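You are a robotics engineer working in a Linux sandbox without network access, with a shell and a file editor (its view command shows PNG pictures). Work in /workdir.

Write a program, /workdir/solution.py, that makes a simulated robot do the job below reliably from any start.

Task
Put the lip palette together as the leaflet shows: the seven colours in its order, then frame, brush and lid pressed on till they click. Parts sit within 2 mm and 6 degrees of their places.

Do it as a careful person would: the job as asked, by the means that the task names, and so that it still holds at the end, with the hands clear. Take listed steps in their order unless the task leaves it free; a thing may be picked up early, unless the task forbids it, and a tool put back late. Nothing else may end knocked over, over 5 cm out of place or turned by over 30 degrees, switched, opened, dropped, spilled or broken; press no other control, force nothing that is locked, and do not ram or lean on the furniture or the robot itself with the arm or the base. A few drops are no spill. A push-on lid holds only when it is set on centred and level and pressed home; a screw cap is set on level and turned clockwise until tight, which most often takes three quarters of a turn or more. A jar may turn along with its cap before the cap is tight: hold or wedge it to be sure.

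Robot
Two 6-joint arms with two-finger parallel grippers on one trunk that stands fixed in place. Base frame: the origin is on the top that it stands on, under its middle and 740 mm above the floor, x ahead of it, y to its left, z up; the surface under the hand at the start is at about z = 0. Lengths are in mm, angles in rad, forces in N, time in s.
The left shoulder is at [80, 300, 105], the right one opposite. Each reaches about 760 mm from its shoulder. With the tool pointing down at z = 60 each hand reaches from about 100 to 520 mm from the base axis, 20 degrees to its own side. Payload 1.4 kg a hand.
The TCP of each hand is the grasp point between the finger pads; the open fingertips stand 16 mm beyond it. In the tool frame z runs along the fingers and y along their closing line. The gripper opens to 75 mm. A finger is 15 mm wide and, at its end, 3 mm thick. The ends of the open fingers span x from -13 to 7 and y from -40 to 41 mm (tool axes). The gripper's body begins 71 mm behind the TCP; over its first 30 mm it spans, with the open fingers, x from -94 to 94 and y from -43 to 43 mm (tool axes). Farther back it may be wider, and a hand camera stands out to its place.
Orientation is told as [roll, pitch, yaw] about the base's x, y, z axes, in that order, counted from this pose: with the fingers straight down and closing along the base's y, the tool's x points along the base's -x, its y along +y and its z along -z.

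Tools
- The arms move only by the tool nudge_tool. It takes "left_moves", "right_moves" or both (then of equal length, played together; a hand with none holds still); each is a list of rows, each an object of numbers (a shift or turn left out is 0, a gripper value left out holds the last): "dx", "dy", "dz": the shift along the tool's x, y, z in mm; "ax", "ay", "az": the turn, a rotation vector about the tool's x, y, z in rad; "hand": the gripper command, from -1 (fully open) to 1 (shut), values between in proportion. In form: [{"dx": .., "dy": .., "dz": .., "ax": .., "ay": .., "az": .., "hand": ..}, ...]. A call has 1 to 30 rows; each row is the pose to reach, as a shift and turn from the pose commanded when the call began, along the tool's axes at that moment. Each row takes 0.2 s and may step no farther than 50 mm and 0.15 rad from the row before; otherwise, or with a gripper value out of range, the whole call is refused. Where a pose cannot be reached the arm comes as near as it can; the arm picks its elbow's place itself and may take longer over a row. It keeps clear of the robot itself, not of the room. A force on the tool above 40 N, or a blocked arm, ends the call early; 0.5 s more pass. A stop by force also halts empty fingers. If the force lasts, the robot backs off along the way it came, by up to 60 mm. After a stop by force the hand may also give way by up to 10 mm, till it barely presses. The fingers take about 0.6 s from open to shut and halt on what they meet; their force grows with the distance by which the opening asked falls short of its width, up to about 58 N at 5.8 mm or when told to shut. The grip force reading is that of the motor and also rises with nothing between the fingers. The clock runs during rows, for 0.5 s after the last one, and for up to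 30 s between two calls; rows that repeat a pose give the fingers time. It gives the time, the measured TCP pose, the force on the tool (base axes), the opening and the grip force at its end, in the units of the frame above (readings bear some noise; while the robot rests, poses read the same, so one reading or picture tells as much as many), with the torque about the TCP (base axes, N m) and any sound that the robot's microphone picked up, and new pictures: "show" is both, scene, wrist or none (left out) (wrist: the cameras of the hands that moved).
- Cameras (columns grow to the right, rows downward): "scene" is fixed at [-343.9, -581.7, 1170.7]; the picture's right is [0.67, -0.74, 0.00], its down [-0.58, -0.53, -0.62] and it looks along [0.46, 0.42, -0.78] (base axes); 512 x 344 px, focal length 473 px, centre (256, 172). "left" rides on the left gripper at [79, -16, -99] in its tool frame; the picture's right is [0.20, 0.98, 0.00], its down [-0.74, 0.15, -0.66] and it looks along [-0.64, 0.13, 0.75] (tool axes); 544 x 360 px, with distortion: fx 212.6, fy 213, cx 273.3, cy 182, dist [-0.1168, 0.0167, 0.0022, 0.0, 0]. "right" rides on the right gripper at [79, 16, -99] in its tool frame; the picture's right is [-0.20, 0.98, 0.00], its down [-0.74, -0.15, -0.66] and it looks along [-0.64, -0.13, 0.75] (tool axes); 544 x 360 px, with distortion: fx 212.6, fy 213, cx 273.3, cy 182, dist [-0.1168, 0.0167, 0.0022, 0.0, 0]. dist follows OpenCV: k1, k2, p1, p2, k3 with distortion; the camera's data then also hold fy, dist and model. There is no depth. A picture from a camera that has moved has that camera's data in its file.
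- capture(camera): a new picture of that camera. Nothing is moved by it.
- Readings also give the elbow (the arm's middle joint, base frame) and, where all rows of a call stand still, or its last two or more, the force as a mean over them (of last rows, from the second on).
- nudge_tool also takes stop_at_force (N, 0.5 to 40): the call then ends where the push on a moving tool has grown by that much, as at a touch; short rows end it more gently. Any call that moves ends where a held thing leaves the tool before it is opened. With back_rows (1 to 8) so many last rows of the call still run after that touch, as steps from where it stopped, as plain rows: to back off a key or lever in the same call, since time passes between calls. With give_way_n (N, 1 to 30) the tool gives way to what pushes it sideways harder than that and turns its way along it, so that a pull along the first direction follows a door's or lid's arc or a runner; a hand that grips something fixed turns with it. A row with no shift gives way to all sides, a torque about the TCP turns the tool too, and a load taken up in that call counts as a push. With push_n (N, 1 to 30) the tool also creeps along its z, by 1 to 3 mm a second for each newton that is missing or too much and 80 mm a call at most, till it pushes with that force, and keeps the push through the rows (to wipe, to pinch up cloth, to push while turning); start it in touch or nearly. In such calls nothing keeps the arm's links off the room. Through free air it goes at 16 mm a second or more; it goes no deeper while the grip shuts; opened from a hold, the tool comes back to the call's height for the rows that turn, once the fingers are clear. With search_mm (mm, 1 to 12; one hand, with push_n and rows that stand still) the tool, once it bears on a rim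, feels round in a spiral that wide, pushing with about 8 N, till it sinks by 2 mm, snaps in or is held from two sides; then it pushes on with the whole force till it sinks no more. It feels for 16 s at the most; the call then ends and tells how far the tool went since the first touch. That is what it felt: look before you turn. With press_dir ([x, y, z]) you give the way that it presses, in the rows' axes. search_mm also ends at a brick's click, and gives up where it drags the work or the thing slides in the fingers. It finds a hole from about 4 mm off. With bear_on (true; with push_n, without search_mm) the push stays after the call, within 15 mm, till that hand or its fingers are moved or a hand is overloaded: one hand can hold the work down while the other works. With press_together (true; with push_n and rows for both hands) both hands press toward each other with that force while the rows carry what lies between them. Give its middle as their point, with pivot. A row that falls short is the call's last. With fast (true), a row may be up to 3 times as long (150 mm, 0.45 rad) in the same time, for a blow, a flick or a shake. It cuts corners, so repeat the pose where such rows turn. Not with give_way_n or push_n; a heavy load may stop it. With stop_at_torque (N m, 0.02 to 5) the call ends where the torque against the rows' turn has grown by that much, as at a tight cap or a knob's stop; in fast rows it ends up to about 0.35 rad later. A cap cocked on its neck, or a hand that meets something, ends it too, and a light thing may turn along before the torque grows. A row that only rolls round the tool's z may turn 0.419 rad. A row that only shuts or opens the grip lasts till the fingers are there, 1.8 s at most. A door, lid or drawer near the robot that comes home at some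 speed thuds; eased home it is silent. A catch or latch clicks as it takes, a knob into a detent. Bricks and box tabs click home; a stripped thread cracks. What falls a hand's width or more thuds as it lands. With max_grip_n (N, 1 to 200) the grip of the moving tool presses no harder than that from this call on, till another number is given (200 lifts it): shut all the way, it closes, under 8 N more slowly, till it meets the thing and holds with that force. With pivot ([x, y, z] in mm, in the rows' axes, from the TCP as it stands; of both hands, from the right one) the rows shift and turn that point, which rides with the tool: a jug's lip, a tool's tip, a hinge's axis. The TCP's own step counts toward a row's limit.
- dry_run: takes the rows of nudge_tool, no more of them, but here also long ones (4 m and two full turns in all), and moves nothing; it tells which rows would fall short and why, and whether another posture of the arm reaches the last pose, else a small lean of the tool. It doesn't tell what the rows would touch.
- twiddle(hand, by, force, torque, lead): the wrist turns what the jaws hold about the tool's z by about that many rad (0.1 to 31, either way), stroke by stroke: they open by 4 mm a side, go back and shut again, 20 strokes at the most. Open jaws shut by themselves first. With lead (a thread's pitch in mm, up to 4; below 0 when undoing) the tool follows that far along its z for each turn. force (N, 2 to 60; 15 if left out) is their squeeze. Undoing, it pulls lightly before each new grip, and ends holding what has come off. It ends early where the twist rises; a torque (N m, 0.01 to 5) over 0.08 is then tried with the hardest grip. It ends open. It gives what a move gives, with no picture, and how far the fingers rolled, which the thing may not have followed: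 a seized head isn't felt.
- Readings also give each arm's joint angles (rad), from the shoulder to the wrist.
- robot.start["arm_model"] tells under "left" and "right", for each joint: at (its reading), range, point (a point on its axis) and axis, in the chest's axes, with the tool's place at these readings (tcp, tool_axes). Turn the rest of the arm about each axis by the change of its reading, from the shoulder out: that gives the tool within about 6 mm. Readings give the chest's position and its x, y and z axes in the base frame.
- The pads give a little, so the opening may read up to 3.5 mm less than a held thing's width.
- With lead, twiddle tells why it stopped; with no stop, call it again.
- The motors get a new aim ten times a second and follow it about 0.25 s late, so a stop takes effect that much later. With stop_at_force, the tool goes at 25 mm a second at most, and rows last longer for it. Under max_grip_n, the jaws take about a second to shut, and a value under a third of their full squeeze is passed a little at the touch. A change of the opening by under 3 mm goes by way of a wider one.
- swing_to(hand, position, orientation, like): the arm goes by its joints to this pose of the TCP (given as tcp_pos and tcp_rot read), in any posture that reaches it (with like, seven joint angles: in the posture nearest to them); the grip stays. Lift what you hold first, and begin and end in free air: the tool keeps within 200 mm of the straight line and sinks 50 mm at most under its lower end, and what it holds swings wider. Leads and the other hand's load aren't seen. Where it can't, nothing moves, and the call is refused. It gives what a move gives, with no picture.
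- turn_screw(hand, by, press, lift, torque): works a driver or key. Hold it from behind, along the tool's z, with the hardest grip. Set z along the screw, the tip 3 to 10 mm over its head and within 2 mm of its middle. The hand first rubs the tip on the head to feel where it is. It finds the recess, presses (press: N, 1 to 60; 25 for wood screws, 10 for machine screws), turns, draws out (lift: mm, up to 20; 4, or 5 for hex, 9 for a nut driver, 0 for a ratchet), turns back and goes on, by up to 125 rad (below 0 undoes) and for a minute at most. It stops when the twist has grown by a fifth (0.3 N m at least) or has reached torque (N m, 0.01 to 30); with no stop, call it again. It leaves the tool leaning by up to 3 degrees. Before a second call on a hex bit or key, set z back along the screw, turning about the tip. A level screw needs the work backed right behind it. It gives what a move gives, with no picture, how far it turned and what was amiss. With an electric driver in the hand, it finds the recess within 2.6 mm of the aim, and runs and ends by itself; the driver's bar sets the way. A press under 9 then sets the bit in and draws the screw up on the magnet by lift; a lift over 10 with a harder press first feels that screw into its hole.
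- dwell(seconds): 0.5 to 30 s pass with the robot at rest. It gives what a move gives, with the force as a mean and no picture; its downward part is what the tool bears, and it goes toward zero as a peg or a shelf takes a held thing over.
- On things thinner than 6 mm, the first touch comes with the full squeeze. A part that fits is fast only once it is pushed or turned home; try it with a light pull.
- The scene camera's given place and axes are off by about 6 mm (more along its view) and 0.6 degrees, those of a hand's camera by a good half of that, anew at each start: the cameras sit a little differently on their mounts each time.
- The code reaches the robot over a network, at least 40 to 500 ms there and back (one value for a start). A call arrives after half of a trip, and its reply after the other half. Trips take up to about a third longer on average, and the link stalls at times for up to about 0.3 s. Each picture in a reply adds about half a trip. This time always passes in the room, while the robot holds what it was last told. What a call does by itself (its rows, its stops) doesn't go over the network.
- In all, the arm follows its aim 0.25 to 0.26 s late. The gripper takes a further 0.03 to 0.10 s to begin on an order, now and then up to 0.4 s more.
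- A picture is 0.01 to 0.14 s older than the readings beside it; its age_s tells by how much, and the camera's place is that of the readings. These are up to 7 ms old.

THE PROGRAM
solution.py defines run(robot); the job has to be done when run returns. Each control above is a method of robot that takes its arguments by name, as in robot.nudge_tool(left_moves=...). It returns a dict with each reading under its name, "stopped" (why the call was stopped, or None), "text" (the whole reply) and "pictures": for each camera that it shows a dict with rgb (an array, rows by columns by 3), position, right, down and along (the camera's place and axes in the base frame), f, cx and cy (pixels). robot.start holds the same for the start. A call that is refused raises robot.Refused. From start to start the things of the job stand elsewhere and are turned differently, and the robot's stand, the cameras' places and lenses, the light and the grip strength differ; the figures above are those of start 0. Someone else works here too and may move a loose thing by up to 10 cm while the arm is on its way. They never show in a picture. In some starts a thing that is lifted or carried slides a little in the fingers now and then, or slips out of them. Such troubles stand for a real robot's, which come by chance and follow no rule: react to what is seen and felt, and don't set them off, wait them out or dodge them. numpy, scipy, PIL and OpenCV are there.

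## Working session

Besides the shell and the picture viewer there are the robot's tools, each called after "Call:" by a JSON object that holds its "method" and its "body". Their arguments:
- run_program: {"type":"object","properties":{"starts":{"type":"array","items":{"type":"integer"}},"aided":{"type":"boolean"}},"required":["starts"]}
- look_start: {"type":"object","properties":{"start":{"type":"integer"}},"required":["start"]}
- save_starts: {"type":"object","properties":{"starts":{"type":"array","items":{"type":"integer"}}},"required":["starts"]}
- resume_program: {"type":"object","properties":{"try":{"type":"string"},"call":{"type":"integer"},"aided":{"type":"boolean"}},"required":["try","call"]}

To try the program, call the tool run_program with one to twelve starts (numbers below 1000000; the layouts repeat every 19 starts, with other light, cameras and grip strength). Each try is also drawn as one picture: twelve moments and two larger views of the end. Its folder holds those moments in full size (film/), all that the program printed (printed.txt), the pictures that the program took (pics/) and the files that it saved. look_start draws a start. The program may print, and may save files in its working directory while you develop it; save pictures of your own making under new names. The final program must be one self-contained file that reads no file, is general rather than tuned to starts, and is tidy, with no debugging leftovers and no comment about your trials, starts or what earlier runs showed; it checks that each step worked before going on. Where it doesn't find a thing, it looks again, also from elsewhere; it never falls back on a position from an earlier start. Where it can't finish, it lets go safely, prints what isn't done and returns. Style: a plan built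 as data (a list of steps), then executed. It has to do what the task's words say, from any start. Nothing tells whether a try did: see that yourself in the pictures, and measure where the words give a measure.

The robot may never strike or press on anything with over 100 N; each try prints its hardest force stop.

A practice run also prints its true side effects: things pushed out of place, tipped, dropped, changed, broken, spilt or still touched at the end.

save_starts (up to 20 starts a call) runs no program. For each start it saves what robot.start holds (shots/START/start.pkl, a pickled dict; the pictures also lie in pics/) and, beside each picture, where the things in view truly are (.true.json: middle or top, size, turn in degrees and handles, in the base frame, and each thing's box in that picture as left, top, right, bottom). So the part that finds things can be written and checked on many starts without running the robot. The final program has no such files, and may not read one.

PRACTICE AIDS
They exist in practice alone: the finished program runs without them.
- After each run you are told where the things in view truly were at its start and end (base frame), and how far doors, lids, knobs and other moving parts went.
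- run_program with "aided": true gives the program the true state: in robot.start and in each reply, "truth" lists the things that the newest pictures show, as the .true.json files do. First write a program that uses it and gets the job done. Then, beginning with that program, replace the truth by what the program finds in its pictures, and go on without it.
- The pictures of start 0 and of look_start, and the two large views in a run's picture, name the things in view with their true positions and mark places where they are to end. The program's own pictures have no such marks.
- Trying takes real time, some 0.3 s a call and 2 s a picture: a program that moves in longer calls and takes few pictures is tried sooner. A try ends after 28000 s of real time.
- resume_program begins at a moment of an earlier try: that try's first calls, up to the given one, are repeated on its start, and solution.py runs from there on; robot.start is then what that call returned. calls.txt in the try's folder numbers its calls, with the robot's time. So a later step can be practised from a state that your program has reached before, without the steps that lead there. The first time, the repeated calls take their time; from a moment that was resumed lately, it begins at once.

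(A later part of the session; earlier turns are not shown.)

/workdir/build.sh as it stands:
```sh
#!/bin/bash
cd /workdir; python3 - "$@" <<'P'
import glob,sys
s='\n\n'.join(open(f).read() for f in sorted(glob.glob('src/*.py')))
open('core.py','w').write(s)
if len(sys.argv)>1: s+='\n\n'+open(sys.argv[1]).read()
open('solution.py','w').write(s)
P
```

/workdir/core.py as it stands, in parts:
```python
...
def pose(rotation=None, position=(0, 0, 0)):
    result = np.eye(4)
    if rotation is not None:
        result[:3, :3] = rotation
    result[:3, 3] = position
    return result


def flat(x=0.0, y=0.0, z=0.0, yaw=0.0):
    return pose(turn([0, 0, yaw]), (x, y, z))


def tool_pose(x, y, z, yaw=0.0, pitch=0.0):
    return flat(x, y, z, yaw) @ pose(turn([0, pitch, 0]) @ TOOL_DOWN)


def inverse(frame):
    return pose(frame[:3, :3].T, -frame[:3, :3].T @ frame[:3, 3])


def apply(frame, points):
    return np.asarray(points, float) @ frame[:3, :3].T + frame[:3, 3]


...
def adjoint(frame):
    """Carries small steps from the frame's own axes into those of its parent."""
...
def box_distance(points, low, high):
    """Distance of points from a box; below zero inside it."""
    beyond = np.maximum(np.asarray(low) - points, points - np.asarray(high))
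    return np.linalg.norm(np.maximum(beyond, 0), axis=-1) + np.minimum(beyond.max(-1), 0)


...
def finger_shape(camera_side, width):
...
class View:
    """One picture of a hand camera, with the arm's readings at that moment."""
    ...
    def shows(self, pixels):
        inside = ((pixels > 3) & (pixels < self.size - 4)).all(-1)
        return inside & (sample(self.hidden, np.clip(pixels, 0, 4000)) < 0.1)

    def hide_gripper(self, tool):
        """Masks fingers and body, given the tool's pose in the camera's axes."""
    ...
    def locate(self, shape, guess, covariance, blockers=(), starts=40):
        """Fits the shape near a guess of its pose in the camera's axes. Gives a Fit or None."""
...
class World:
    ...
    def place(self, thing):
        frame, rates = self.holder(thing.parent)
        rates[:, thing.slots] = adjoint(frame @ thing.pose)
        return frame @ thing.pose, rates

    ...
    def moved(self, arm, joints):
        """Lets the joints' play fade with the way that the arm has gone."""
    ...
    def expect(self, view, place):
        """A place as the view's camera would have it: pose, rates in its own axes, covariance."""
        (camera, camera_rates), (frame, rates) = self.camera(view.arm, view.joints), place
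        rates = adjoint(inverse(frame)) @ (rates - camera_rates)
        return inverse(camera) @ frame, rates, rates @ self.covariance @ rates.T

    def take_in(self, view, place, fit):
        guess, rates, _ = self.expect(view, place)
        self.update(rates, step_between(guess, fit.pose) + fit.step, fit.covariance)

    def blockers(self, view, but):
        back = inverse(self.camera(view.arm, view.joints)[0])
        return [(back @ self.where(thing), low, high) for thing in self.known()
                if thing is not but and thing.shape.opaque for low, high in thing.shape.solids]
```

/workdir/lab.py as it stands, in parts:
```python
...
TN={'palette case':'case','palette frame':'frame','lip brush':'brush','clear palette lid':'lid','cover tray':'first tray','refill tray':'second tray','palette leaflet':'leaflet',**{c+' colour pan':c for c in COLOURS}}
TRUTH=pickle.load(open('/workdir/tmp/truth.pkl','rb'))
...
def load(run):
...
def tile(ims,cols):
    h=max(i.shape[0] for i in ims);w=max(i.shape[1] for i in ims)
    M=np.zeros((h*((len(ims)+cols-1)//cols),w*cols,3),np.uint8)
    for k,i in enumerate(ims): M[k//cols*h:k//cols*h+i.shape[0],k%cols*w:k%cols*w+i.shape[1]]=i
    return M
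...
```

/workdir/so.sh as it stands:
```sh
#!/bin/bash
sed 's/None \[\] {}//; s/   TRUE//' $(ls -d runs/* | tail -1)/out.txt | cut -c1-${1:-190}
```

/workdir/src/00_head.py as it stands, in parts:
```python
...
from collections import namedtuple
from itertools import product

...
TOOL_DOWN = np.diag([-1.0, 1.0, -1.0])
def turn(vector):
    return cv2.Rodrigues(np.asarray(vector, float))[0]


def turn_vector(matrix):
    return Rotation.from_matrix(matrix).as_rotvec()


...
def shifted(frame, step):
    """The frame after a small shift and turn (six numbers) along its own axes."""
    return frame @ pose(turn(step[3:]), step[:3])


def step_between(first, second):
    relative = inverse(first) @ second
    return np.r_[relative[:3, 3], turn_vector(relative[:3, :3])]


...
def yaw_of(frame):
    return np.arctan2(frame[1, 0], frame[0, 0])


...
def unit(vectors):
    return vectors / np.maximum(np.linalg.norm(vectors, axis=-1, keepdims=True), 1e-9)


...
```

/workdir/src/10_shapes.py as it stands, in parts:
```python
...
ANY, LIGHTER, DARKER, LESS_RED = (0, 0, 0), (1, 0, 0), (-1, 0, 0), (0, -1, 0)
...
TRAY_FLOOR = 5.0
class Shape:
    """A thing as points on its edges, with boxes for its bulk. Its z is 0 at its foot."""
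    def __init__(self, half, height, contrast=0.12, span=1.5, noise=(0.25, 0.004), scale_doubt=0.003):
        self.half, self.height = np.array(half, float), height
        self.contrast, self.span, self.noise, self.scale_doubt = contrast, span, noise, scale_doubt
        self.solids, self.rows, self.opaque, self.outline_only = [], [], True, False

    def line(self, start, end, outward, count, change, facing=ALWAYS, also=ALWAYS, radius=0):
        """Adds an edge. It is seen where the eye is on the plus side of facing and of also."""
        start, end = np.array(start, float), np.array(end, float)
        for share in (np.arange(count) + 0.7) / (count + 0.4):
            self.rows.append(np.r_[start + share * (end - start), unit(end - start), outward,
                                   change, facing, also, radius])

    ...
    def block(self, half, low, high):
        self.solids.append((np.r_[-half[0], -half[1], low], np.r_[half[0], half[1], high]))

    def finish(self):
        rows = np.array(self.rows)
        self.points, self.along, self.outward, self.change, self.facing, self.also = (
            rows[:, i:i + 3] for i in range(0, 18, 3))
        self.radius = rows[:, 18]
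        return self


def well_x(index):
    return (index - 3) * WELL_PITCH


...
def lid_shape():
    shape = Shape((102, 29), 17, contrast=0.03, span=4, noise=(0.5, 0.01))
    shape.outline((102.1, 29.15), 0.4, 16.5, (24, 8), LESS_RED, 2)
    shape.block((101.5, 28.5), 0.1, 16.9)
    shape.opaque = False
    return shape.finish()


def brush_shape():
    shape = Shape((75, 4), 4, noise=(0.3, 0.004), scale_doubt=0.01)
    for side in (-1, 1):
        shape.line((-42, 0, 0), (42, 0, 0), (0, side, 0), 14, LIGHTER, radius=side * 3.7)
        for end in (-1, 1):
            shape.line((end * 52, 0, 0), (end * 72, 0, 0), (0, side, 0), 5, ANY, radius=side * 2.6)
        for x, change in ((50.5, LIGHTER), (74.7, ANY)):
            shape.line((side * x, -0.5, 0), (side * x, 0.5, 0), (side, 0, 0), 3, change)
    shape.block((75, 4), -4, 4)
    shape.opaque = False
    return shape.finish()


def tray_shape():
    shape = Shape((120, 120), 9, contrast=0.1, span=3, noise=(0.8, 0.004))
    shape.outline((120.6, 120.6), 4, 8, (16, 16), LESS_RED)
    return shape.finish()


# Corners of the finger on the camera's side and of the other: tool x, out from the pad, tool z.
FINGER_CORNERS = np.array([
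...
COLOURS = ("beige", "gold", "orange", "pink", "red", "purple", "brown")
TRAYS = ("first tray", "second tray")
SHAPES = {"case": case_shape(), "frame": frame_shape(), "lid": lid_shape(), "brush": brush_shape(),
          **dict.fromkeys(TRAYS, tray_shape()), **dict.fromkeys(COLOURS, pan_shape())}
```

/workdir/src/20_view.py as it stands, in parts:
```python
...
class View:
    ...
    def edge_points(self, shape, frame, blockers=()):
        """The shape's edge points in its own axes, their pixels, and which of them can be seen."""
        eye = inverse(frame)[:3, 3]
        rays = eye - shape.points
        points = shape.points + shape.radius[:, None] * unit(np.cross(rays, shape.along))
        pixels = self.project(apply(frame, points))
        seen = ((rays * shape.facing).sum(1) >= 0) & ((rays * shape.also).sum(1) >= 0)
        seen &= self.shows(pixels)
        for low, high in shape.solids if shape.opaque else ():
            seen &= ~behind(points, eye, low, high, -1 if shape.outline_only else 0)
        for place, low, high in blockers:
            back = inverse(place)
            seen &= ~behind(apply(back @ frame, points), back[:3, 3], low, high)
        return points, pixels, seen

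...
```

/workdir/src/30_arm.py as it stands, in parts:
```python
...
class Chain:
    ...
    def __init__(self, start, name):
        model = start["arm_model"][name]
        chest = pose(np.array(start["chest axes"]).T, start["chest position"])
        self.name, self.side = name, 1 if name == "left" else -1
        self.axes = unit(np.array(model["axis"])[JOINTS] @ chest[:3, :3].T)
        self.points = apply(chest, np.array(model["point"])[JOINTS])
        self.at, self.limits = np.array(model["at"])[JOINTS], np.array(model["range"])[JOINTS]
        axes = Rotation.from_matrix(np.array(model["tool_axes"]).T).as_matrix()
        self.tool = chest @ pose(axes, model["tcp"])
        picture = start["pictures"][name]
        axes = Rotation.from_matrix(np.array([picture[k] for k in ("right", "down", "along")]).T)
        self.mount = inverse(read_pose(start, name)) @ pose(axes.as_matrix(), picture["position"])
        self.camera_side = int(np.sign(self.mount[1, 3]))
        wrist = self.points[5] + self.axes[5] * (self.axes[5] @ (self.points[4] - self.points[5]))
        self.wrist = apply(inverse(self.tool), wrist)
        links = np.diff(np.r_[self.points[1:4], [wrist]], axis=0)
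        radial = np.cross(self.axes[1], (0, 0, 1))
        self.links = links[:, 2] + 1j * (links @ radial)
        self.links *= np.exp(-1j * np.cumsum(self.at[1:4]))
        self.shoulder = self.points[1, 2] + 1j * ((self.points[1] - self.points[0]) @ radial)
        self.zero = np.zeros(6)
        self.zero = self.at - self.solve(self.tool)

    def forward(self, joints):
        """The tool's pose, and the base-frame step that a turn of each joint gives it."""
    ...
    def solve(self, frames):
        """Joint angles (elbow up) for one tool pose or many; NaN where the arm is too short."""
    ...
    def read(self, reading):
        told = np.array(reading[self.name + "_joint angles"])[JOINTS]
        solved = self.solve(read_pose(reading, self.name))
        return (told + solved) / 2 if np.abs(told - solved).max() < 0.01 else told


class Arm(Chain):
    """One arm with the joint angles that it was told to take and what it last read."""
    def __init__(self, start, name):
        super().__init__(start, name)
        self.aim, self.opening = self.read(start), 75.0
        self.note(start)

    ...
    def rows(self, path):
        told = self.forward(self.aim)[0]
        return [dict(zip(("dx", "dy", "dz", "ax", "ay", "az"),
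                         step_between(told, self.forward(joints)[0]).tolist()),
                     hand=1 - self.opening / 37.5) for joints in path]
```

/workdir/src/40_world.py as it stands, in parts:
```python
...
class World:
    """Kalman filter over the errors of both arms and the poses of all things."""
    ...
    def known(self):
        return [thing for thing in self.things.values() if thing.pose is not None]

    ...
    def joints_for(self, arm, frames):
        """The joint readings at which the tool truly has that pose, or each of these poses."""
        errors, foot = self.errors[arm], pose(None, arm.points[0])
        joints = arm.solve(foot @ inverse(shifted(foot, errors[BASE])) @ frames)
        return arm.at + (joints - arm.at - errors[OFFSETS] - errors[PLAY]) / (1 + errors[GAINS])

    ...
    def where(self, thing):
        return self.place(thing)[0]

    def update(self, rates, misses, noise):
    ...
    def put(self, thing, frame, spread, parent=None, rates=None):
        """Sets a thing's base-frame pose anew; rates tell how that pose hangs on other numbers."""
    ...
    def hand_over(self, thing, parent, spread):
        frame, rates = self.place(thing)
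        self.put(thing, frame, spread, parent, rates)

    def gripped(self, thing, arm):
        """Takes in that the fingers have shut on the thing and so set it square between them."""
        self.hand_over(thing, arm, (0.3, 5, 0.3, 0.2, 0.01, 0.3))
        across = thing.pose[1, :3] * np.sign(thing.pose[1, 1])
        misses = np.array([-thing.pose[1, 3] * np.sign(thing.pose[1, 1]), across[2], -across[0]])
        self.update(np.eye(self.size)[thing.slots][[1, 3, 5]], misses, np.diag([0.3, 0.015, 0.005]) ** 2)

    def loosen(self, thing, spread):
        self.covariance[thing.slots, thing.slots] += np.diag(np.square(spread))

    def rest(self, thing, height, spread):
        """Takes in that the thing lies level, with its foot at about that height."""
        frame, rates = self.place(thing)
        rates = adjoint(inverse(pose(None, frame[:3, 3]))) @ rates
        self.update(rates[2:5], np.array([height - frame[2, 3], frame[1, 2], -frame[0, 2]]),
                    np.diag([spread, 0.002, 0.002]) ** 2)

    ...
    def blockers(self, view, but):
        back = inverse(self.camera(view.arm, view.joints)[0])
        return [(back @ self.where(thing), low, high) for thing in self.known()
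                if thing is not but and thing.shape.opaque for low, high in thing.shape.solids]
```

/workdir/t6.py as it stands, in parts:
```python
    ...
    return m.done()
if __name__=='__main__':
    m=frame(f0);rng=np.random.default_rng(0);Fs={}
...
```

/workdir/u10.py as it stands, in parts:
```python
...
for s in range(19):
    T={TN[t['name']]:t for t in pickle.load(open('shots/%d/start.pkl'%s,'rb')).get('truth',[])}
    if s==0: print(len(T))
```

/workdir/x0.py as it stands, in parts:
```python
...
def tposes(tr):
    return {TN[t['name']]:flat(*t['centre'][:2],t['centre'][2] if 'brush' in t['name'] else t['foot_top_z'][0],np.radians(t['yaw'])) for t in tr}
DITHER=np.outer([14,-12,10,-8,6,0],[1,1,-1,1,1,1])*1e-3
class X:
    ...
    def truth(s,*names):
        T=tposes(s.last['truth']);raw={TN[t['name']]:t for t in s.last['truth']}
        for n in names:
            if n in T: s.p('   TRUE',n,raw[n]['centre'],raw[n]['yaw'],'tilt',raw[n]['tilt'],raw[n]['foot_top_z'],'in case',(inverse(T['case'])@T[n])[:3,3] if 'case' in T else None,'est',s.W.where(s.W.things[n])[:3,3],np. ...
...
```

View /workdir/tmp/a.png

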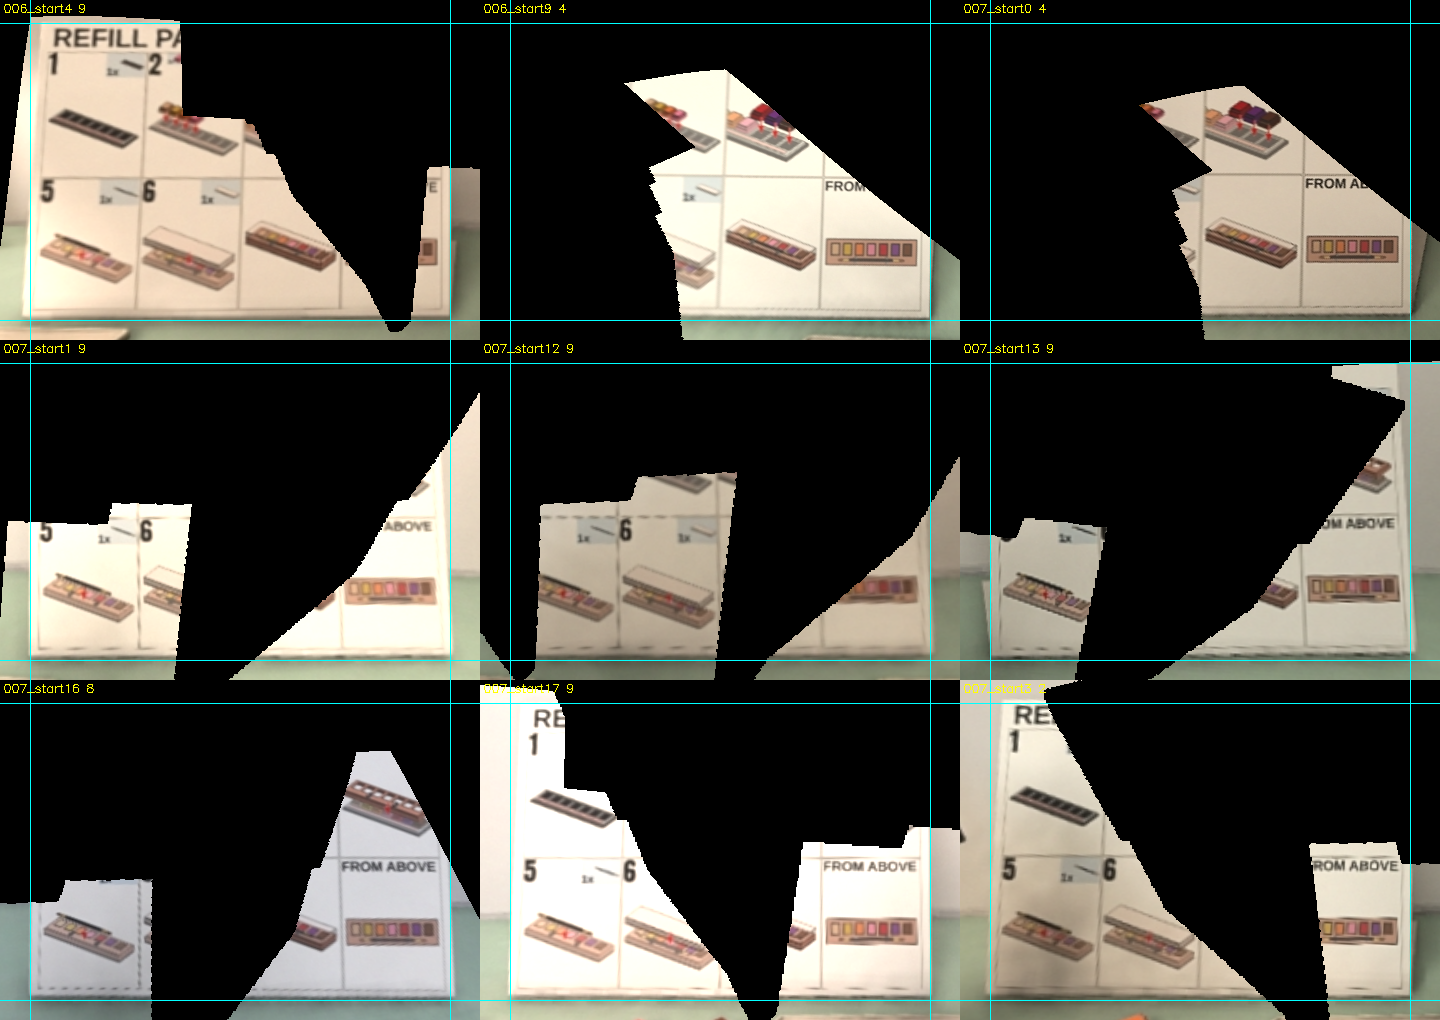

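```bash
cd /workdir
python3 - <<'E'
s=open('src/10_shapes.py').read()
s=s.replace("        self.solids, self.rows, self.opaque, self.outline_only = [], [], True, False\n","        self.solids, self.rows, self.opaque, self.outline_only = [], [], True, False\n        self.bulk = [(np.r_[-self.half, 0], np.r_[self.half, height])]\n")
s=s.replace("""    shape.block((75, 4), -4, 4)
    shape.opaque = False
""","""    shape.bulk = [((-75, -4, -4), (75, 4, 4))]
""")
s=s.replace("""    shape.block((101.5, 28.5), 0.1, 16.9)
    shape.opaque = False
""","")
s=s.replace("self.opaque, self.outline_only = [], [], True, False","self.outline_only = [], [], False")
s=s.replace("""(16, 16), LESS_RED)
""","""(16, 16), LESS_RED)
    shape.bulk = [((-120, -120, 0), (120, 120, 1))]
    for low, high in ((-121, -113), (113, 121)):
        shape.bulk += [((low, -121, 0), (high, 121, 8)), ((-121, low, 0), (121, high, 8))]
""")
s=s.replace("# Corners of the finger","""def leaflet_shape():
    shape = Shape((210, 0), 265, contrast=0.1, span=3, noise=(1.0, 0.01), scale_doubt=0.01)
    shape.line((-205, 0, 2), (205, 0, 2), (0, -1, 0), 40, LESS_RED)
    shape.bulk = [((-218, 0.55 * z - 8, 0), (218, 200, z + 15)) for z in range(0, 270, 15)]
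    return shape.finish()


# Corners of the finger""")
s=s.replace('''          **dict.fromkeys(TRAYS''','''          "leaflet": leaflet_shape(), **dict.fromkeys(TRAYS''')
open('src/10_shapes.py','w').write(s)
s=open('src/20_view.py').read()
s=s.replace("for low, high in shape.solids if shape.opaque else ():","for low, high in shape.solids:")
open('src/20_view.py','w').write(s)
s=open('src/40_world.py').read()
s=s.replace("if thing is not but and thing.shape.opaque for","if thing is not but for")
a=s.index("    def gripped(");b=s.index("    def loosen(")
s=s[:a]+'''    def gripped(self, thing, arm):
        """Takes in that the fingers have shut on the thing and so set it square between them."""
        self.hand_over(thing, arm, [0.2] * 3 + [0.003] * 3)
        self.loosen(thing, (0.3, 5, 0.3, 0.2, 0.015, 0.3), thing.pose)
        axis = max(np.r_[thing.pose[:3, :2].T, -thing.pose[:3, :2].T], key=lambda axis: axis[1])
        rates = adjoint(thing.pose) @ np.eye(self.size)[thing.slots]
        rates[:3] += np.cross(rates[3:].T, thing.pose[:3, 3]).T
        self.update(rates[[1, 3, 5]], np.array([-thing.pose[1, 3], -axis[2], axis[0]]),
                    np.diag([0.4, 0.02, 0.02]) ** 2)

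    def loosen(self, thing, spread, axes=np.eye(4)):
        """Makes a pose less sure, along the thing's own axes or those in which it stands as axes."""
        back = adjoint(pose(axes[:3, :3].T))
        self.covariance[thing.slots, thing.slots] += back @ np.diag(np.square(spread)) @ back.T
'''+s[s.index("\n    def rest("):]
open('src/40_world.py','w').write(s)
s=open('src/30_arm.py').read()
s=s.replace("        self.zero = self.at - self.solve(self.tool)\n","        self.zero = self.at - self.solve(self.tool)\n        self.limits[2, 0] = self.zero[2] - np.angle(self.links[1] / self.links[0]) + 0.1\n")
open('src/30_arm.py','w').write(s)
E
cat > src/50_plan.py <<'E'
# ---------------------------------------------------------------- grips and ways

Grip = namedtuple("Grip", "tool width cost")
Leg = namedtuple("Leg", "arm grip goal cost")
# How high over a part's foot the fingertips end, and how far off its middle they take it.
GRIP_PLACES = {"frame": (2.0, 22), "lid": (4.0, 22), "brush": (-3.0, 0), **dict.fromkeys(COLOURS, (5.3, 0))}
FINGER_END = np.array([[6.5, 0, 15.5], [-5, 0, 15.5]])
FINGER_ROOM = 15.0


def grips(thing):
    """Ways to hold a part: the tool's pose in the part's axes, leaning about the closing line."""
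    tip, offset = GRIP_PLACES[thing.name]
    quarters = range(4) if thing.name in COLOURS else (0, 2)
    for quarter, lean in product(quarters, (0, -0.12, 0.12, -0.24, 0.24, -0.36, 0.36, -0.5, 0.5, 0.7)):
        tool = tool_pose(0, 0, 0, 0, lean)
        ends = apply(tool, FINGER_END)
        tool[:3, 3] = (-offset - ends[:, 0].mean(), 0, tip - ends[:, 2].min())
        yield Grip(flat(yaw=quarter * np.pi / 2) @ tool, 2 * thing.shape.half[1 - quarter % 2],
                   (lean / 0.3) ** 2)


def hand_points(opening):
    finger = np.array([[6.5, 0, 15.5], [-6, 0, 15.5], [6.5, 3, 15.5], [-6, 3, 15.5], [6.5, 5, 3],
                       [-16, 0, 3], [-16, 3, 3], [6.5, 8, -12], [-31, 3, -12], [6.5, 25, -54], [-57, 3, -44]])
    finger = finger + (0, opening / 2, 0)
    body = product(np.linspace(-94, 94, 7), (-43, 0, 43), (-71, -110))
    wrist = product((-90, 0), (-45, 45), (-160, -230))
    return np.r_[finger, finger * (1, -1, 1), list(body), list(wrist)]


def foot_points(shape):
    xs, ys = (np.linspace(-half, half, int(half / 7) + 2) for half in shape.half)
    return np.array(list(product(xs, ys, [shape.bulk[0][0][2]])))


def clearances(world, frames, points, ignore=()):
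    """For each of the frames, how far its points keep from the table, the robot and each thing."""
    spots = np.einsum("nij,pj->npi", frames[:, :3, :3], points) + frames[:, None, :3, 3]
    gaps = [spots[..., 2] + 5, np.linalg.norm(spots[..., :2], axis=-1) - 62]
    for arm in world.slots:
        gaps.append(np.maximum(np.linalg.norm(spots[..., :2] - arm.points[0, :2], axis=-1) - 58,
                               spots[..., 2] - 165))
    for thing in world.known():
        if thing not in ignore and thing.parent not in ignore:
            inside = apply(inverse(world.where(thing)), spots)
            gaps += [box_distance(inside, low, high) for low, high in thing.shape.bulk]
    return np.array([gap.min(1) for gap in gaps]).T


def reach_cost(world, arm, tools):
    """What it costs the arm to come down to these tool poses; infinite where it cannot."""
    slack = np.minimum(*(arm.slack(world.joints_for(arm, flat(z=z) @ tools)) for z in (0, 16)))
    return np.where(slack > 0.04, 3 * np.clip(1 - slack / 0.25, 0, 1) ** 2, np.inf)


def crowd_cost(world, tools, width, ignore):
    gaps = clearances(world, tools, hand_points(min(width + FINGER_ROOM, 75)), ignore).min(1)
    return np.where(gaps > -2.5, 4 * np.clip(1 - gaps / 5, 0, None) ** 2, np.inf)


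def legs(world, thing, starts, goals, into_case):
    """For each pair of a start and a goal pose, the best arm and grip to carry the part."""
    starts, goals = np.broadcast_arrays(starts, goals)
    best = [Leg(None, None, None, np.inf)] * len(starts)
    ignore = (thing, world.things["case"]) if into_case else (thing,)
    for arm, grip in product(world.slots, grips(thing)):
        if into_case and grip.width != 2 * thing.shape.half[1]:
            continue
        costs = (grip.cost * (2 if into_case else 1) + reach_cost(world, arm, starts @ grip.tool)
                 + reach_cost(world, arm, goals @ grip.tool))
        hopeful = np.flatnonzero(costs < [leg.cost for leg in best])
        if len(hopeful):
            costs[hopeful] += sum(crowd_cost(world, ends[hopeful] @ grip.tool, grip.width, ignore)
                                  for ends in (starts, goals))
        for i in hopeful:
            best[i] = min(best[i], Leg(arm, grip, goals[i], costs[i]), key=lambda leg: leg.cost)
    return best


def free_spots(world, thing):
    """Poses on the bare table or a tray's floor with room for the part and the fingers round it."""
    trays = [inverse(world.where(tray)) for tray in world.known() if tray.name in TRAYS]
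    spots = []
    for x, y in product(range(140, 441, 50), range(-300, 301, 50)):
        on_tray = any(np.abs(apply(back, (x, y, 0))[:2]).max() < 120 for back in trays)
        height = TRAY_FLOOR * on_tray - thing.shape.bulk[0][0][2]
        spots += [flat(x, y, height, yaw) for yaw in np.arange(6) * np.pi / 6]
    points = foot_points(thing.shape)
    points[:, :2] *= 1 + 16 / thing.shape.half
    spots = np.array(spots)
    return spots[clearances(world, spots, points, (thing,)).min(1) > 3.5]


def choose_leg(world, thing, seats):
    """The next leg of a part's way: straight to a seat, or to a free spot for a new grip there."""
    start, seats = world.where(thing)[None], world.where(world.things["case"]) @ np.array(seats)
    direct = min(legs(world, thing, start, seats, True), key=lambda leg: leg.cost)
    spots = free_spots(world, thing) if direct.cost > 5 else ()
    if len(spots) == 0:
        return direct, True
    onward = np.min([[leg.cost for leg in legs(world, thing, spots, seat[None], True)] for seat in seats], 0)
    spots, onward = np.r_[spots, spots @ flat(yaw=np.pi)], np.tile(onward, 2)
    first = legs(world, thing, start, spots, False)
    totals = np.array([leg.cost for leg in first]) + onward + 5
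    totals += np.linalg.norm(spots[:, :2, 3] - seats[0, :2, 3], axis=1) / 1000
    return (direct, True) if direct.cost <= totals.min() else (first[totals.argmin()], False)
E
cat > u12.py <<'E'
from lab import *
import json
def layout(s):
    T={}
    for c in('scene','left','right'):
        for t in json.load(open('shots/%d/pics/000_%s.true.json'%(s,c)))['things']:
            n=TN[t['name']];T[n]=flat(*t['centre'][:2],t['centre'][2] if n=='brush' else t['foot_top_z'][0],np.radians(t['yaw']))
    T['leaflet']=T['leaflet']@flat(0,-96)
    return T
SEATS={**{c:[flat(well_x(i),6,5,y) for y in(0,np.pi)] for i,c in enumerate(COLOURS)},'frame':[flat(0,0,4)],'brush':[flat(0,-17,21,y) for y in(0,np.pi)],'lid':[flat(0,0,13,y) for y in(0,np.pi)]}
if __name__=='__main__':
  for s in range(19):
    st=pickle.load(open('shots/%d/start.pkl'%s,'rb'));W=World([Arm(st,h) for h in('left','right')]);T=layout(s)
    for n,p in T.items(): W.put(W.things[n],p,[1]*6)
    o=[];t0=time.time()
    for n,seats in SEATS.items():
        t=W.things[n]
        if t.pose is None: o.append(n[:3]+'?');continue
        d=n[:3]
        for k in range(3):
            leg,fin=choose_leg(W,t,seats)
            if leg.arm is None: d+=' NONE';break
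            d+=' %s%.1f'%(leg.arm.name[0],leg.cost);lean=np.arccos(-leg.grip.tool[2,2])
            if lean>.2: d+='(%.1f)'%lean
            W.put(t,leg.goal,[1]*6,W.things['case'] if fin else None)
            if fin: break
        o.append(d)
    print(s,'|'.join(o),round(time.time()-t0),flush=True)
E
./build.sh; python3 u12.py
```

```text
0 bei l0.0|gol l0.0|ora l0.0|pin l1.2|red l0.0|pur l0.3|bro l0.3|fra r5.8|bru r0.0|lid r0.0 3
1 bei l1.2|gol l0.0|ora l0.3|pin l0.4|red?|pur l1.4(0.2)|bro?|fra r5.8|bru r0.1|lid r0.0 4
2 bei l0.0|gol l1.2|ora l0.0|pin l0.3|red l0.0|pur l0.3|bro l0.4|fra l0.6|bru r0.3|lid r0.3 2
3 bei l0.6|gol l0.0|ora l0.3|pin l0.0|red l0.0|pur l0.1|bro l0.0|fra l5.8|bru r2.9(0.4)|lid l0.5 3Traceback (most recent call last):
  File "/workdir/u12.py", line 13, in <module>
    st=pickle.load(open('shots/%d/start.pkl'%s,'rb'));W=World([Arm(st,h) for h in('left','right')]);T=layout(s)
                                                                                                      ~~~~~~^^^
  File "/workdir/u12.py", line 8, in layout
    T['leaflet']=T['leaflet']@flat(0,-96)
                 ~^^^^^^^^^^^
KeyError: 'leaflet'
```

```bash
cd /workdir && sed -i 's/((-121, -113), (113, 121))/((-121, -116), (116, 121))/' src/10_shapes.py && sed -i 's/"frame": (2.0, 22)/"frame": (3.0, 22)/' src/50_plan.py && python3 - <<'E'
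s=open('u12.py').read()
s=s.replace("    T['leaflet']=T['leaflet']@flat(0,-96)","    for r in TRUTH:\n        if r.endswith('start%d'%s): T.update(truth(r))\n    if 'leaflet' in T: T['leaflet']=T['leaflet']@flat(0,-96)")
open('u12.py','w').write(s)
E
./build.sh; python3 u12.py
```

```text
0 bei l0.0|gol l0.0|ora l0.0|pin l1.2|red l0.0|pur l0.3|bro l0.3|fra r3.7|bru r0.0|lid r0.0 3
1 bei l1.2|gol l0.0|ora l0.3|pin l0.4|red l1.1|pur l1.4(0.2)|bro l5.5(0.7) r0.0|fra r3.4|bru r0.1|lid r0.0 19
2 bei l0.0|gol l1.2|ora l0.0|pin l0.0|red l0.0|pur l0.3|bro l0.4|fra l0.6|bru r0.3|lid r0.3 2
3 bei l0.5|gol l0.0|ora l0.3|pin l0.0|red l0.0|pur l0.1|bro l0.0|fra l3.2|bru r2.9(0.4)|lid l0.5 2
4 bei l0.0|gol l0.0|ora l0.0|pin l0.0|red l0.0|pur l0.0|bro l5.7(0.5)|fra l0.0|bru l0.3|lid l0.0 9
5 bei l0.3|gol l0.0|ora l4.6(0.4)|pin l0.0|red l0.0|pur l0.6|bro l0.0 l0.0|fra r3.3|bru r0.2|lid r0.0 13
6 bei l0.0 r0.0|gol r0.2|ora r0.0|pin r2.4(0.2)|red l0.3|pur l1.5|bro l0.0|fra r0.0|bru r0.0|lid r0.0 8
7 bei r0.0|gol r4.6(0.4)|ora r1.3(0.2)|pin l0.0 r0.0|red r0.0|pur r1.3(0.2)|bro r0.0 r5.6(0.5)|fra r3.6|bru r0.0|lid r0.0 16
8 bei r0.0|gol l0.0|ora l0.0|pin r0.0|red l0.0|pur l0.0|bro l0.0|fra r3.3|bru r0.0|lid r0.0 1
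9 bei r15.5(0.7)|gol l5.7(0.5)|ora l2.7(0.2)|pin l0.0|red l0.6|pur l0.0|bro r0.0|fra r3.7|bru r0.0|lid r0.0 10
10 bei l0.6|gol l0.3|ora l0.0|pin r0.0|red l0.0|pur r0.0|bro l0.0|fra r2.6|bru r0.0|lid r0.0 1
11 bei l0.0|gol r0.0|ora r0.0|pin r0.0|red r0.0|pur l1.5|bro l1.1|fra r2.0|bru r0.0|lid r0.0 1
12 bei l1.3(0.2)|gol l1.3(0.2)|ora NONE|pin l0.7(0.2) r0.0|red l0.0|pur r0.0|bro l0.0|fra r3.2|bru r0.0|lid r0.0 9
13 bei l0.3|gol l5.2(0.2)|ora l0.0|pin l0.0|red l0.0|pur l0.1|bro r0.0|fra r1.7|bru r0.0|lid r0.0 4
14 bei l0.0|gol l0.0|ora r1.3(0.2)|pin r0.3|red l0.1|pur?|bro l1.1|fra r3.3|bru r0.1|lid r0.1 1
15 bei l0.0|gol l0.0|ora l0.0|pin l0.0|red l1.6(0.2)|pur l0.0|bro l0.0|fra r3.3|bru r0.4|lid r0.3 1
16 bei l5.4(0.5) l0.0|gol l0.0|ora l0.0|pin l0.0|red l0.0|pur l0.0|bro l2.1(0.2)|fra r0.0 l0.0|bru r0.0 l0.0|lid l1.2 7
17 bei l0.0|gol l0.0|ora l0.1|pin l0.0|red l0.0|pur l0.2|bro l0.3|fra l0.0|bru l0.8|lid l0.0 1
18 bei l0.3|gol l0.0|ora l0.0|pin r0.0|red l0.0|pur l1.5|bro r0.0|fra r3.2|bru r0.0|lid r0.0 1
```

```bash
cd /workdir
cat > src/60_rig.py <<'E'
# ---------------------------------------------------------------- moving and looking

# A fading shake of the joints, in senses that hardly move the tool, lets them settle despite friction.
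SHAKE = np.array([1, 1, -1.2, 1, 1, 1]) / 1000
PARK = (210, 590, 130, 1.57, 0)


class Trouble(Exception):
    """Something did not go as planned; the step has to look and plan again."""


def require(condition, complaint):
    if not condition:
        raise Trouble(complaint)


def shaken(path):
    sizes = [11] * len(path) + [12, 10, 8, 6, 0]
    return [joints + SHAKE * size * (-1) ** i
            for i, (joints, size) in enumerate(zip(path + path[-1:] * 5, sizes))]


def joint_line(start, end):
    return list(np.linspace(start, end, 2 + int(np.abs(end - start).max() / 0.06))[1:])


def mirrored(arm, x, y, z, yaw, pitch):
    return tool_pose(x, arm.side * y, z, arm.side * yaw, pitch)


class Rig:
    """Moves the arms through the world as it is known, and keeps that knowledge up to date."""

    def __init__(self, robot):
        self.robot = robot
        self.arms = [Arm(robot.start, name) for name in ("left", "right")]
        self.world = World(self.arms)
        self.views, self.heard = [], ""

    def tool(self, arm):
        return self.world.tool(arm, arm.joints)[0]

    def held(self, arm):
        return next((thing for thing in self.world.known() if thing.parent is arm), None)

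    def note(self, arm, reply):
        arm.note(reply)
        self.world.moved(arm, arm.joints)
        self.heard += reply["text"]

    def play(self, arm, path, picture=False, **options):
        """Runs through the joint rows; if asked, gives the View from where they end."""
        if len(path) > 30:
            self.play(arm, path[:30], **options)
            return self.play(arm, path[30:], picture, **options)
        options[arm.name + "_moves"] = arm.rows(path)
        reply = self.robot.nudge_tool(**options, show="wrist" if picture else "none")
        self.note(arm, reply)
        arm.aim = path[-1]
        if reply["stopped"] or "push_n" in options or np.abs(arm.joints - arm.aim).max() > 0.2:
            arm.aim, arm.astray = arm.joints, True
            require(not reply["stopped"], f"the {arm.name} arm was stopped: {reply['stopped']}")
        return self.watch(arm, reply["pictures"][arm.name]) if picture else None

    def align(self, arm):
        """Makes the commanded pose known again, by commanding it outright."""
        frame = arm.forward(arm.aim)[0]
        angles = Rotation.from_matrix(frame[:3, :3] @ TOOL_DOWN).as_euler("xyz")
        with suppress(self.robot.Refused):
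            self.note(arm, self.robot.swing_to(
                hand=arm.name, position=frame[:3, 3].tolist(), orientation=angles.tolist(),
                like=np.insert(arm.aim, 2, 0).tolist()))
            arm.astray = False

    def reachable(self, arm, target):
        """Joint angles for the target, with the tool leaning outward as far as it has to."""
        outward = unit(np.r_[target[:2, 3] - arm.points[0, :2], 0])
        for lean in np.arange(0, 0.5, 0.02):
            leaning = pose(turn(lean * np.cross(outward, (0, 0, 1))) @ target[:3, :3], target[:3, 3])
            joints = self.world.joints_for(arm, leaning)
            if arm.slack(joints) > 0.02:
                return joints
        raise Trouble(f"the {arm.name} arm cannot reach {target[:3, 3].round()}")

    def line(self, arm, target, stride=20):
        start = self.world.tool(arm, arm.aim)[0]
        step = step_between(start, target)
        count = 1 + int(max(np.linalg.norm(step[:3]) / stride, np.linalg.norm(step[3:]) / 0.08))
        return [self.reachable(arm, shifted(start, step * (i + 1) / count)) for i in range(count)]

    def move(self, arm, target, picture=False, stride=10):
        """Goes straight to the target and settles there."""
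        return self.play(arm, shaken(self.line(arm, target, stride)), picture)

    def grip(self, arm, opening, **options):
        arm.opening = opening
        self.play(arm, [arm.aim] * (4 if opening else 8), **options)

    def travel(self, arm, target, picture=False):
        """Lifts, crosses the table as low as is safe, and comes down to the target."""
        for other in self.arms:
            if other is not arm and not other.parked:
                self.park(other)
        self.cross(arm, target, picture)
        return self.views[-1] if picture else None

    def park(self, arm):
        self.cross(arm, mirrored(arm, *PARK))
        arm.parked = True

    def cross(self, arm, target, picture=False):
        thing, start, arm.parked = self.held(arm), self.world.tool(arm, arm.aim)[0], False
        points = hand_points(arm.width if thing else 75)
        points = np.r_[points, apply(thing.pose, foot_points(thing.shape))] if thing else points

        def lifted(frame, height):
            return flat(z=max(0, height - apply(frame, points)[:, 2].min())) @ frame

        ways = []
        for height, radius in product((30, 42, 60, 90), (None, 320, 250)):
            with suppress(Trouble):
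                stops = [self.reachable(arm, lifted(frame, height)) for frame in (start, target)]
                if radius:
                    middle = self.world.tool(arm, np.mean(stops, 0))[0]
                    middle[:2, 3] = arm.points[0, :2] + radius * unit(middle[:2, 3] - arm.points[0, :2])
                    stops.insert(1, self.reachable(arm, lifted(middle, height)))
                path = stops[:1] + sum(map(joint_line, stops, stops[1:]), [])
                frames = np.array([self.world.tool(arm, joints)[0] for joints in path])
                gaps = clearances(self.world, frames, points, (arm,)).min(1)
                ways.append((min(gaps.min(), 9), -len(ways), frames[0], path))
                if gaps.min() >= 9:
                    break
        require(ways, f"the {arm.name} arm has no way to {target[:3, 3].round()}")
        gap, _, raised, path = max(ways)
        require(gap > -2, f"the {arm.name} arm has no free way to {target[:3, 3].round()}")
        rise = self.line(arm, raised)
        if arm.astray:
            self.play(arm, rise)
            self.align(arm)
            rise = []
        path = rise + path[1:] + joint_line(path[-1], self.reachable(arm, target))
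        self.play(arm, path[:-1] + shaken(path[-1:]), picture)

    def watch(self, arm, picture):
        """Takes in a picture: follows every known thing that it shows."""
        view, world = View(picture, arm, arm.joints, arm.width), self.world
        hand = world.tool(arm, arm.joints)
        if not any(earlier.arm is arm for earlier in self.views):
            guess, _, covariance = world.expect(view, hand)
            world.take_in(view, hand, view.locate(finger_shape(arm.camera_side, arm.width), guess, covariance))
        view.hide_gripper(world.expect(view, world.tool(arm, arm.joints))[0])
        view.seen = {thing for thing in world.known() if self.follow(view, thing)}
        self.views = self.views[-30:] + [view]
        return view

    def follow(self, view, thing):
        world = self.world
        guess, _, covariance = world.expect(view, world.place(thing))
        if np.linalg.norm(guess[:3, 3]) > 260 + thing.shape.half.max():
            return False
        fit = view.locate(thing.shape, guess, covariance, world.blockers(view, thing))
        if fit is None or fit.count < 14 or fit.quality < 0.42 or fit.merit < 3:
            return False
        miss = step_between(guess, fit.pose) + fit.step
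        if miss @ np.linalg.solve(covariance + fit.covariance, miss) > 25:
            return False
        world.take_in(view, world.place(thing), fit)
        return True
E
python3 - <<'E'
s=open('src/00_head.py').read()
s=s.replace("from itertools","from contextlib import suppress\nfrom itertools");open('src/00_head.py','w').write(s)
s=open('src/30_arm.py').read()
s=s.replace("self.aim, self.opening = self.read(start), 75.0\n","self.aim, self.opening, self.astray, self.parked = self.read(start), 75.0, True, False\n");open('src/30_arm.py','w').write(s)
E
cat > x1.py <<'E'
import pickle,time
np.set_printoptions(precision=1,suppress=True,linewidth=200)
TN={'palette case':'case','palette frame':'frame','lip brush':'brush','clear palette lid':'lid','cover tray':'first tray','refill tray':'second tray','palette leaflet':'leaflet',**{c+' colour pan':c for c in COLOURS}}
def tposes(tr):
    T={TN[t['name']]:flat(*t['centre'][:2],t['centre'][2] if 'brush' in t['name'] else t['foot_top_z'][0],np.radians(t['yaw'])) for t in tr}
    if 'leaflet' in T: T['leaflet']=T['leaflet']@flat(0,-96)
    return T
OUT=open('out.txt','w')
def pr(*a): print(*a,file=OUT,flush=True)
class Spy:
    def __init__(s,r,n=0): s.r=r;s.start=r.start;s.Refused=r.Refused;s.log=[r.start]+[{}]*n;s.truth={};s.take(r.start)
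    def take(s,r):
        for t in r.get('truth',[]): s.truth[TN[t['name']]]=t
    def __getattr__(s,n):
        def f(**k):
            r=getattr(s.r,n)(**k);s.log.append(dict(r,call=(n,k)));s.take(r);return r
        return f
class Dev:
    def note(s,a,r):
        super().note(a,r);n,k=s.robot.log[-1]['call']
        pr(len(s.robot.log)-1,a.name[0],n[:5],'tcp',s.tool(a)[:3,3],'F',a.force,'w',a.width,r['stopped'] or '',*[l for l in r['text'].split('\n') if not l.startswith(('left_','right_','time','chest')) and 'joints allow' not in l and l])
    def play(s,a,path,picture=False,**k):
        s.fits=[];v=super().play(a,path,picture,**k)
        if len(path)<=30: pr('     err',(a.forward(a.joints)[0]-a.forward(path[-1])[0])[:3,3],*s.fits)
        return v
    def watch(s,a,p):
        s.fits=[];v=super().watch(a,p);W=s.world;s.robot.log[-1].update(guess={t.name:W.expect(v,W.place(t))[0] for t in W.known()},toolcam=W.expect(v,W.tool(a,a.joints))[0],seen=[t.name for t in v.seen]);return v
    def follow(s,v,t):
        box=[];o=v.locate
        v.locate=lambda *a,**k:box.append(o(*a,**k)) or box[-1]
        ok=super().follow(v,t);del v.locate
        if box and box[-1] and box[-1].count>=14: s.fits.append('%s%s:%.2f/%d'%('' if ok else '!',t.name[:3],box[-1].quality,box[-1].count))
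        return ok
    def truth(s,*names):
        raw=s.robot.truth;T=tposes(raw.values());W=s.world
        for n in names:
            if n in T and W.things[n].pose is not None:
                e=W.where(W.things[n]);c=inverse(T['case'])@T[n];ec=inverse(W.where(W.things['case']))@e
                pr('   TRUE',n,raw[n]['centre'],raw[n]['yaw'],'tilt',raw[n]['tilt'],raw[n]['foot_top_z'],'in case',c[:2,3],'| est',e[:3,3],np.degrees(yaw_of(e)).round(1),'in case',ec[:3,3],np.degrees(turn_vector(ec[:3,:3]@turn([0,0,-np.round(yaw_of(ec)/np.pi)*np.pi]))))
    def from_truth(s,names=None):
        for n,p in tposes(s.robot.truth.values()).items():
            if names is None or n in names: s.world.put(s.world.things[n],p,[.6,.6,.3 if n!='brush' else 1,.002,.002,.01])
    def save(s,n='state.pkl'):
        W=s.world;pickle.dump(dict(start=s.robot.start,n=len(s.robot.log)-1,cov=W.covariance,things={t.name:(t.pose,t.parent and t.parent.name,getattr(t,'colour',None)) for t in W.known()},**{a.name:(a.aim,a.opening,a.astray,a.parked,W.errors[a],W.joints[a]) for a in s.arms}),open(n,'wb'))
        pickle.dump(s.robot.log,open('log.pkl','wb'));pr('saved',n,'at call',len(s.robot.log)-1)
    @classmethod
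    def load(cls,robot,f):
        d=pickle.load(open(f,'rb'));sp=Spy(robot,d['n']);sp.start=sp.log[0]=d['start'];s=cls(sp);W=s.world;W.covariance=d['cov'];par={None:None,**{a.name:a for a in s.arms},**W.things}
        for a in s.arms: a.aim,a.opening,a.astray,a.parked,W.errors[a],W.joints[a]=d[a.name];a.note(robot.start);s.views.append(View(d['start']['pictures'][a.name],a,a.at,75))
        for n,(p,q,c) in d['things'].items(): W.things[n].pose=p;W.things[n].parent=par[q];W.things[n].colour=c
        return s
E
cat > x2.py <<'E'
SEATS={**{c:[flat(well_x(i),6,5,y) for y in(0,np.pi)] for i,c in enumerate(COLOURS)},'frame':[flat(0,0,4)],'brush':[flat(0,-17,21,y) for y in(0,np.pi)],'lid':[flat(0,0,13,y) for y in(0,np.pi)]}
class X(Dev,Rig):
    def pick(s,t,leg,force=25):
        W=s.world;a,g=leg.arm,leg.grip;up=lambda h:flat(z=h)@W.where(t)@g.tool
        a.opening=75;v=s.travel(a,up(45),True)
        if t not in v.seen: s.from_truth([t.name]);s.move(a,up(45),True)
        a.opening=min(g.width+FINGER_ROOM,75);h=t.shape.height-GRIP_PLACES[t.name][0]+7;v=s.move(a,up(min(h,18)),True)
        if t not in v.seen: s.from_truth([t.name]);s.move(a,up(45));s.move(a,up(h),True)
        s.move(a,up(0),stride=4);s.truth(t.name)
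        s.grip(a,0,max_grip_n=force);W.gripped(t,a)
        s.move(a,flat(z=26)@s.tool(a),True);s.truth(t.name);pr('   in hand',t.pose[:3,3],turn_vector(t.pose[:3,:3]@g.tool[:3,:3])*1e3)
    def pan(s,n):
        W=s.world;t=W.things[n];case=W.things['case'];leg,fin=choose_leg(W,t,SEATS[n]);a=leg.arm;seat=inverse(W.where(case))@leg.goal
        s.pick(t,leg);goal=lambda h:flat(z=h)@W.where(case)@seat@inverse(t.pose)
        s.travel(a,goal(24),True);s.move(a,goal(9),True);s.truth(n)
        s.move(a,goal(-2),stride=3);s.truth(n)
        s.grip(a,40);W.hand_over(t,case,[1,1,2,.05,.05,.04])
        s.move(a,flat(z=26)@s.tool(a),True);s.truth(n)
E
cat > e4.py <<'E'
def run(robot):
    x=X(Spy(robot));W=x.world;case=W.things['case'];x.from_truth();t0=time.time()
    for a in x.arms: x.watch(a,robot.start['pictures'][a.name])
    try:
        for n in COLOURS: x.pan(n)
        x.save('state1.pkl');pr(time.time()-t0)
        n='frame';t=W.things[n];leg,fin=choose_leg(W,t,SEATS[n]);a=leg.arm;seat=SEATS[n][0]
        x.pick(t,leg,40)
        goal=lambda h,y=0:flat(z=h)@W.where(case)@flat(0,y)@seat@inverse(t.pose)
        x.travel(a,goal(40,62),True);x.truth(n,'case');x.move(a,goal(24,62),True);x.truth(n,'case');x.move(a,goal(24),True);x.truth(n);x.move(a,goal(18),True);x.truth(n)
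    finally: x.save()
E
cat x1.py x2.py e4.py > tmp/e.py; ./build.sh tmp/e.py
```

```text
(no output)
```

Call:
{"method": "run_program", "body": {"starts": [0], "aided": true}}

```text
start 0: the program ran to its end; ended at 327 s after 92 calls; force stops 0; side effects: pa frame is still touched; picture: runs/013_start0/film.png
truly, at the start (base frame, mm): palette case middle [209.0, -54.0, 5.0], turned -76.0 degrees; beige colour pan middle [297.0, 76.0, 7.0], turned -106.0 degrees; gold colour pan middle [376.0, 403.0, 7.0], turned -178.0 degrees; orange colour pan middle [173.0, 171.0, 7.0], turned 100.0 degrees; pink colour pan middle [247.0, 303.0, 12.0], turned -124.0 degrees; red colour pan middle [371.0, 328.0, 12.0], turned 93.0 degrees; purple colour pan middle [427.0, 168.0, 12.0], turned 134.0 degrees; brown colour pan middle [343.0, 185.0, 12.0], turned -1.0 degrees; palette frame middle [275.0, -318.0, 15.0], turned -96.0 degrees; lip brush middle [438.0, -334.0, 19.0], turned -96.0 degrees; clear palette lid middle [364.0, -327.0, 13.0], turned -96.0 degrees; cover tray middle [351.0, -325.0, 10.0], turned -96.0 degrees; refill tray middle [345.0, 235.0, 5.0], turned -90.0 degrees; palette leaflet middle [595.0, 39.0, 133.0], turned -89.0 degrees
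truly, at the end (base frame, mm): palette case middle [209.0, -54.0, 5.0], turned -76.0 degrees; beige colour pan middle [196.0, 26.0, 12.0], turned -76.0 degrees; gold colour pan middle [202.0, 0.0, 12.0], turned 104.0 degrees; orange colour pan middle [209.0, -26.0, 12.0], turned 104.0 degrees; pink colour pan middle [215.0, -53.0, 12.0], turned 104.0 degrees; red colour pan middle [221.0, -78.0, 12.0], turned -76.0 degrees; purple colour pan middle [228.0, -105.0, 12.0], turned 104.0 degrees; brown colour pan middle [235.0, -131.0, 12.0], turned -76.0 degrees; palette frame middle [209.0, -55.0, 32.0], turned -76.0 degrees; lip brush middle [438.0, -334.0, 19.0], turned -96.0 degrees; clear palette lid middle [364.0, -327.0, 13.0], turned -96.0 degrees; cover tray middle [351.0, -325.0, 10.0], turned -96.0 degrees; refill tray middle [345.0, 235.0, 5.0], turned -90.0 degrees; palette leaflet middle [595.0, 39.0, 133.0], turned -89.0 degrees
```

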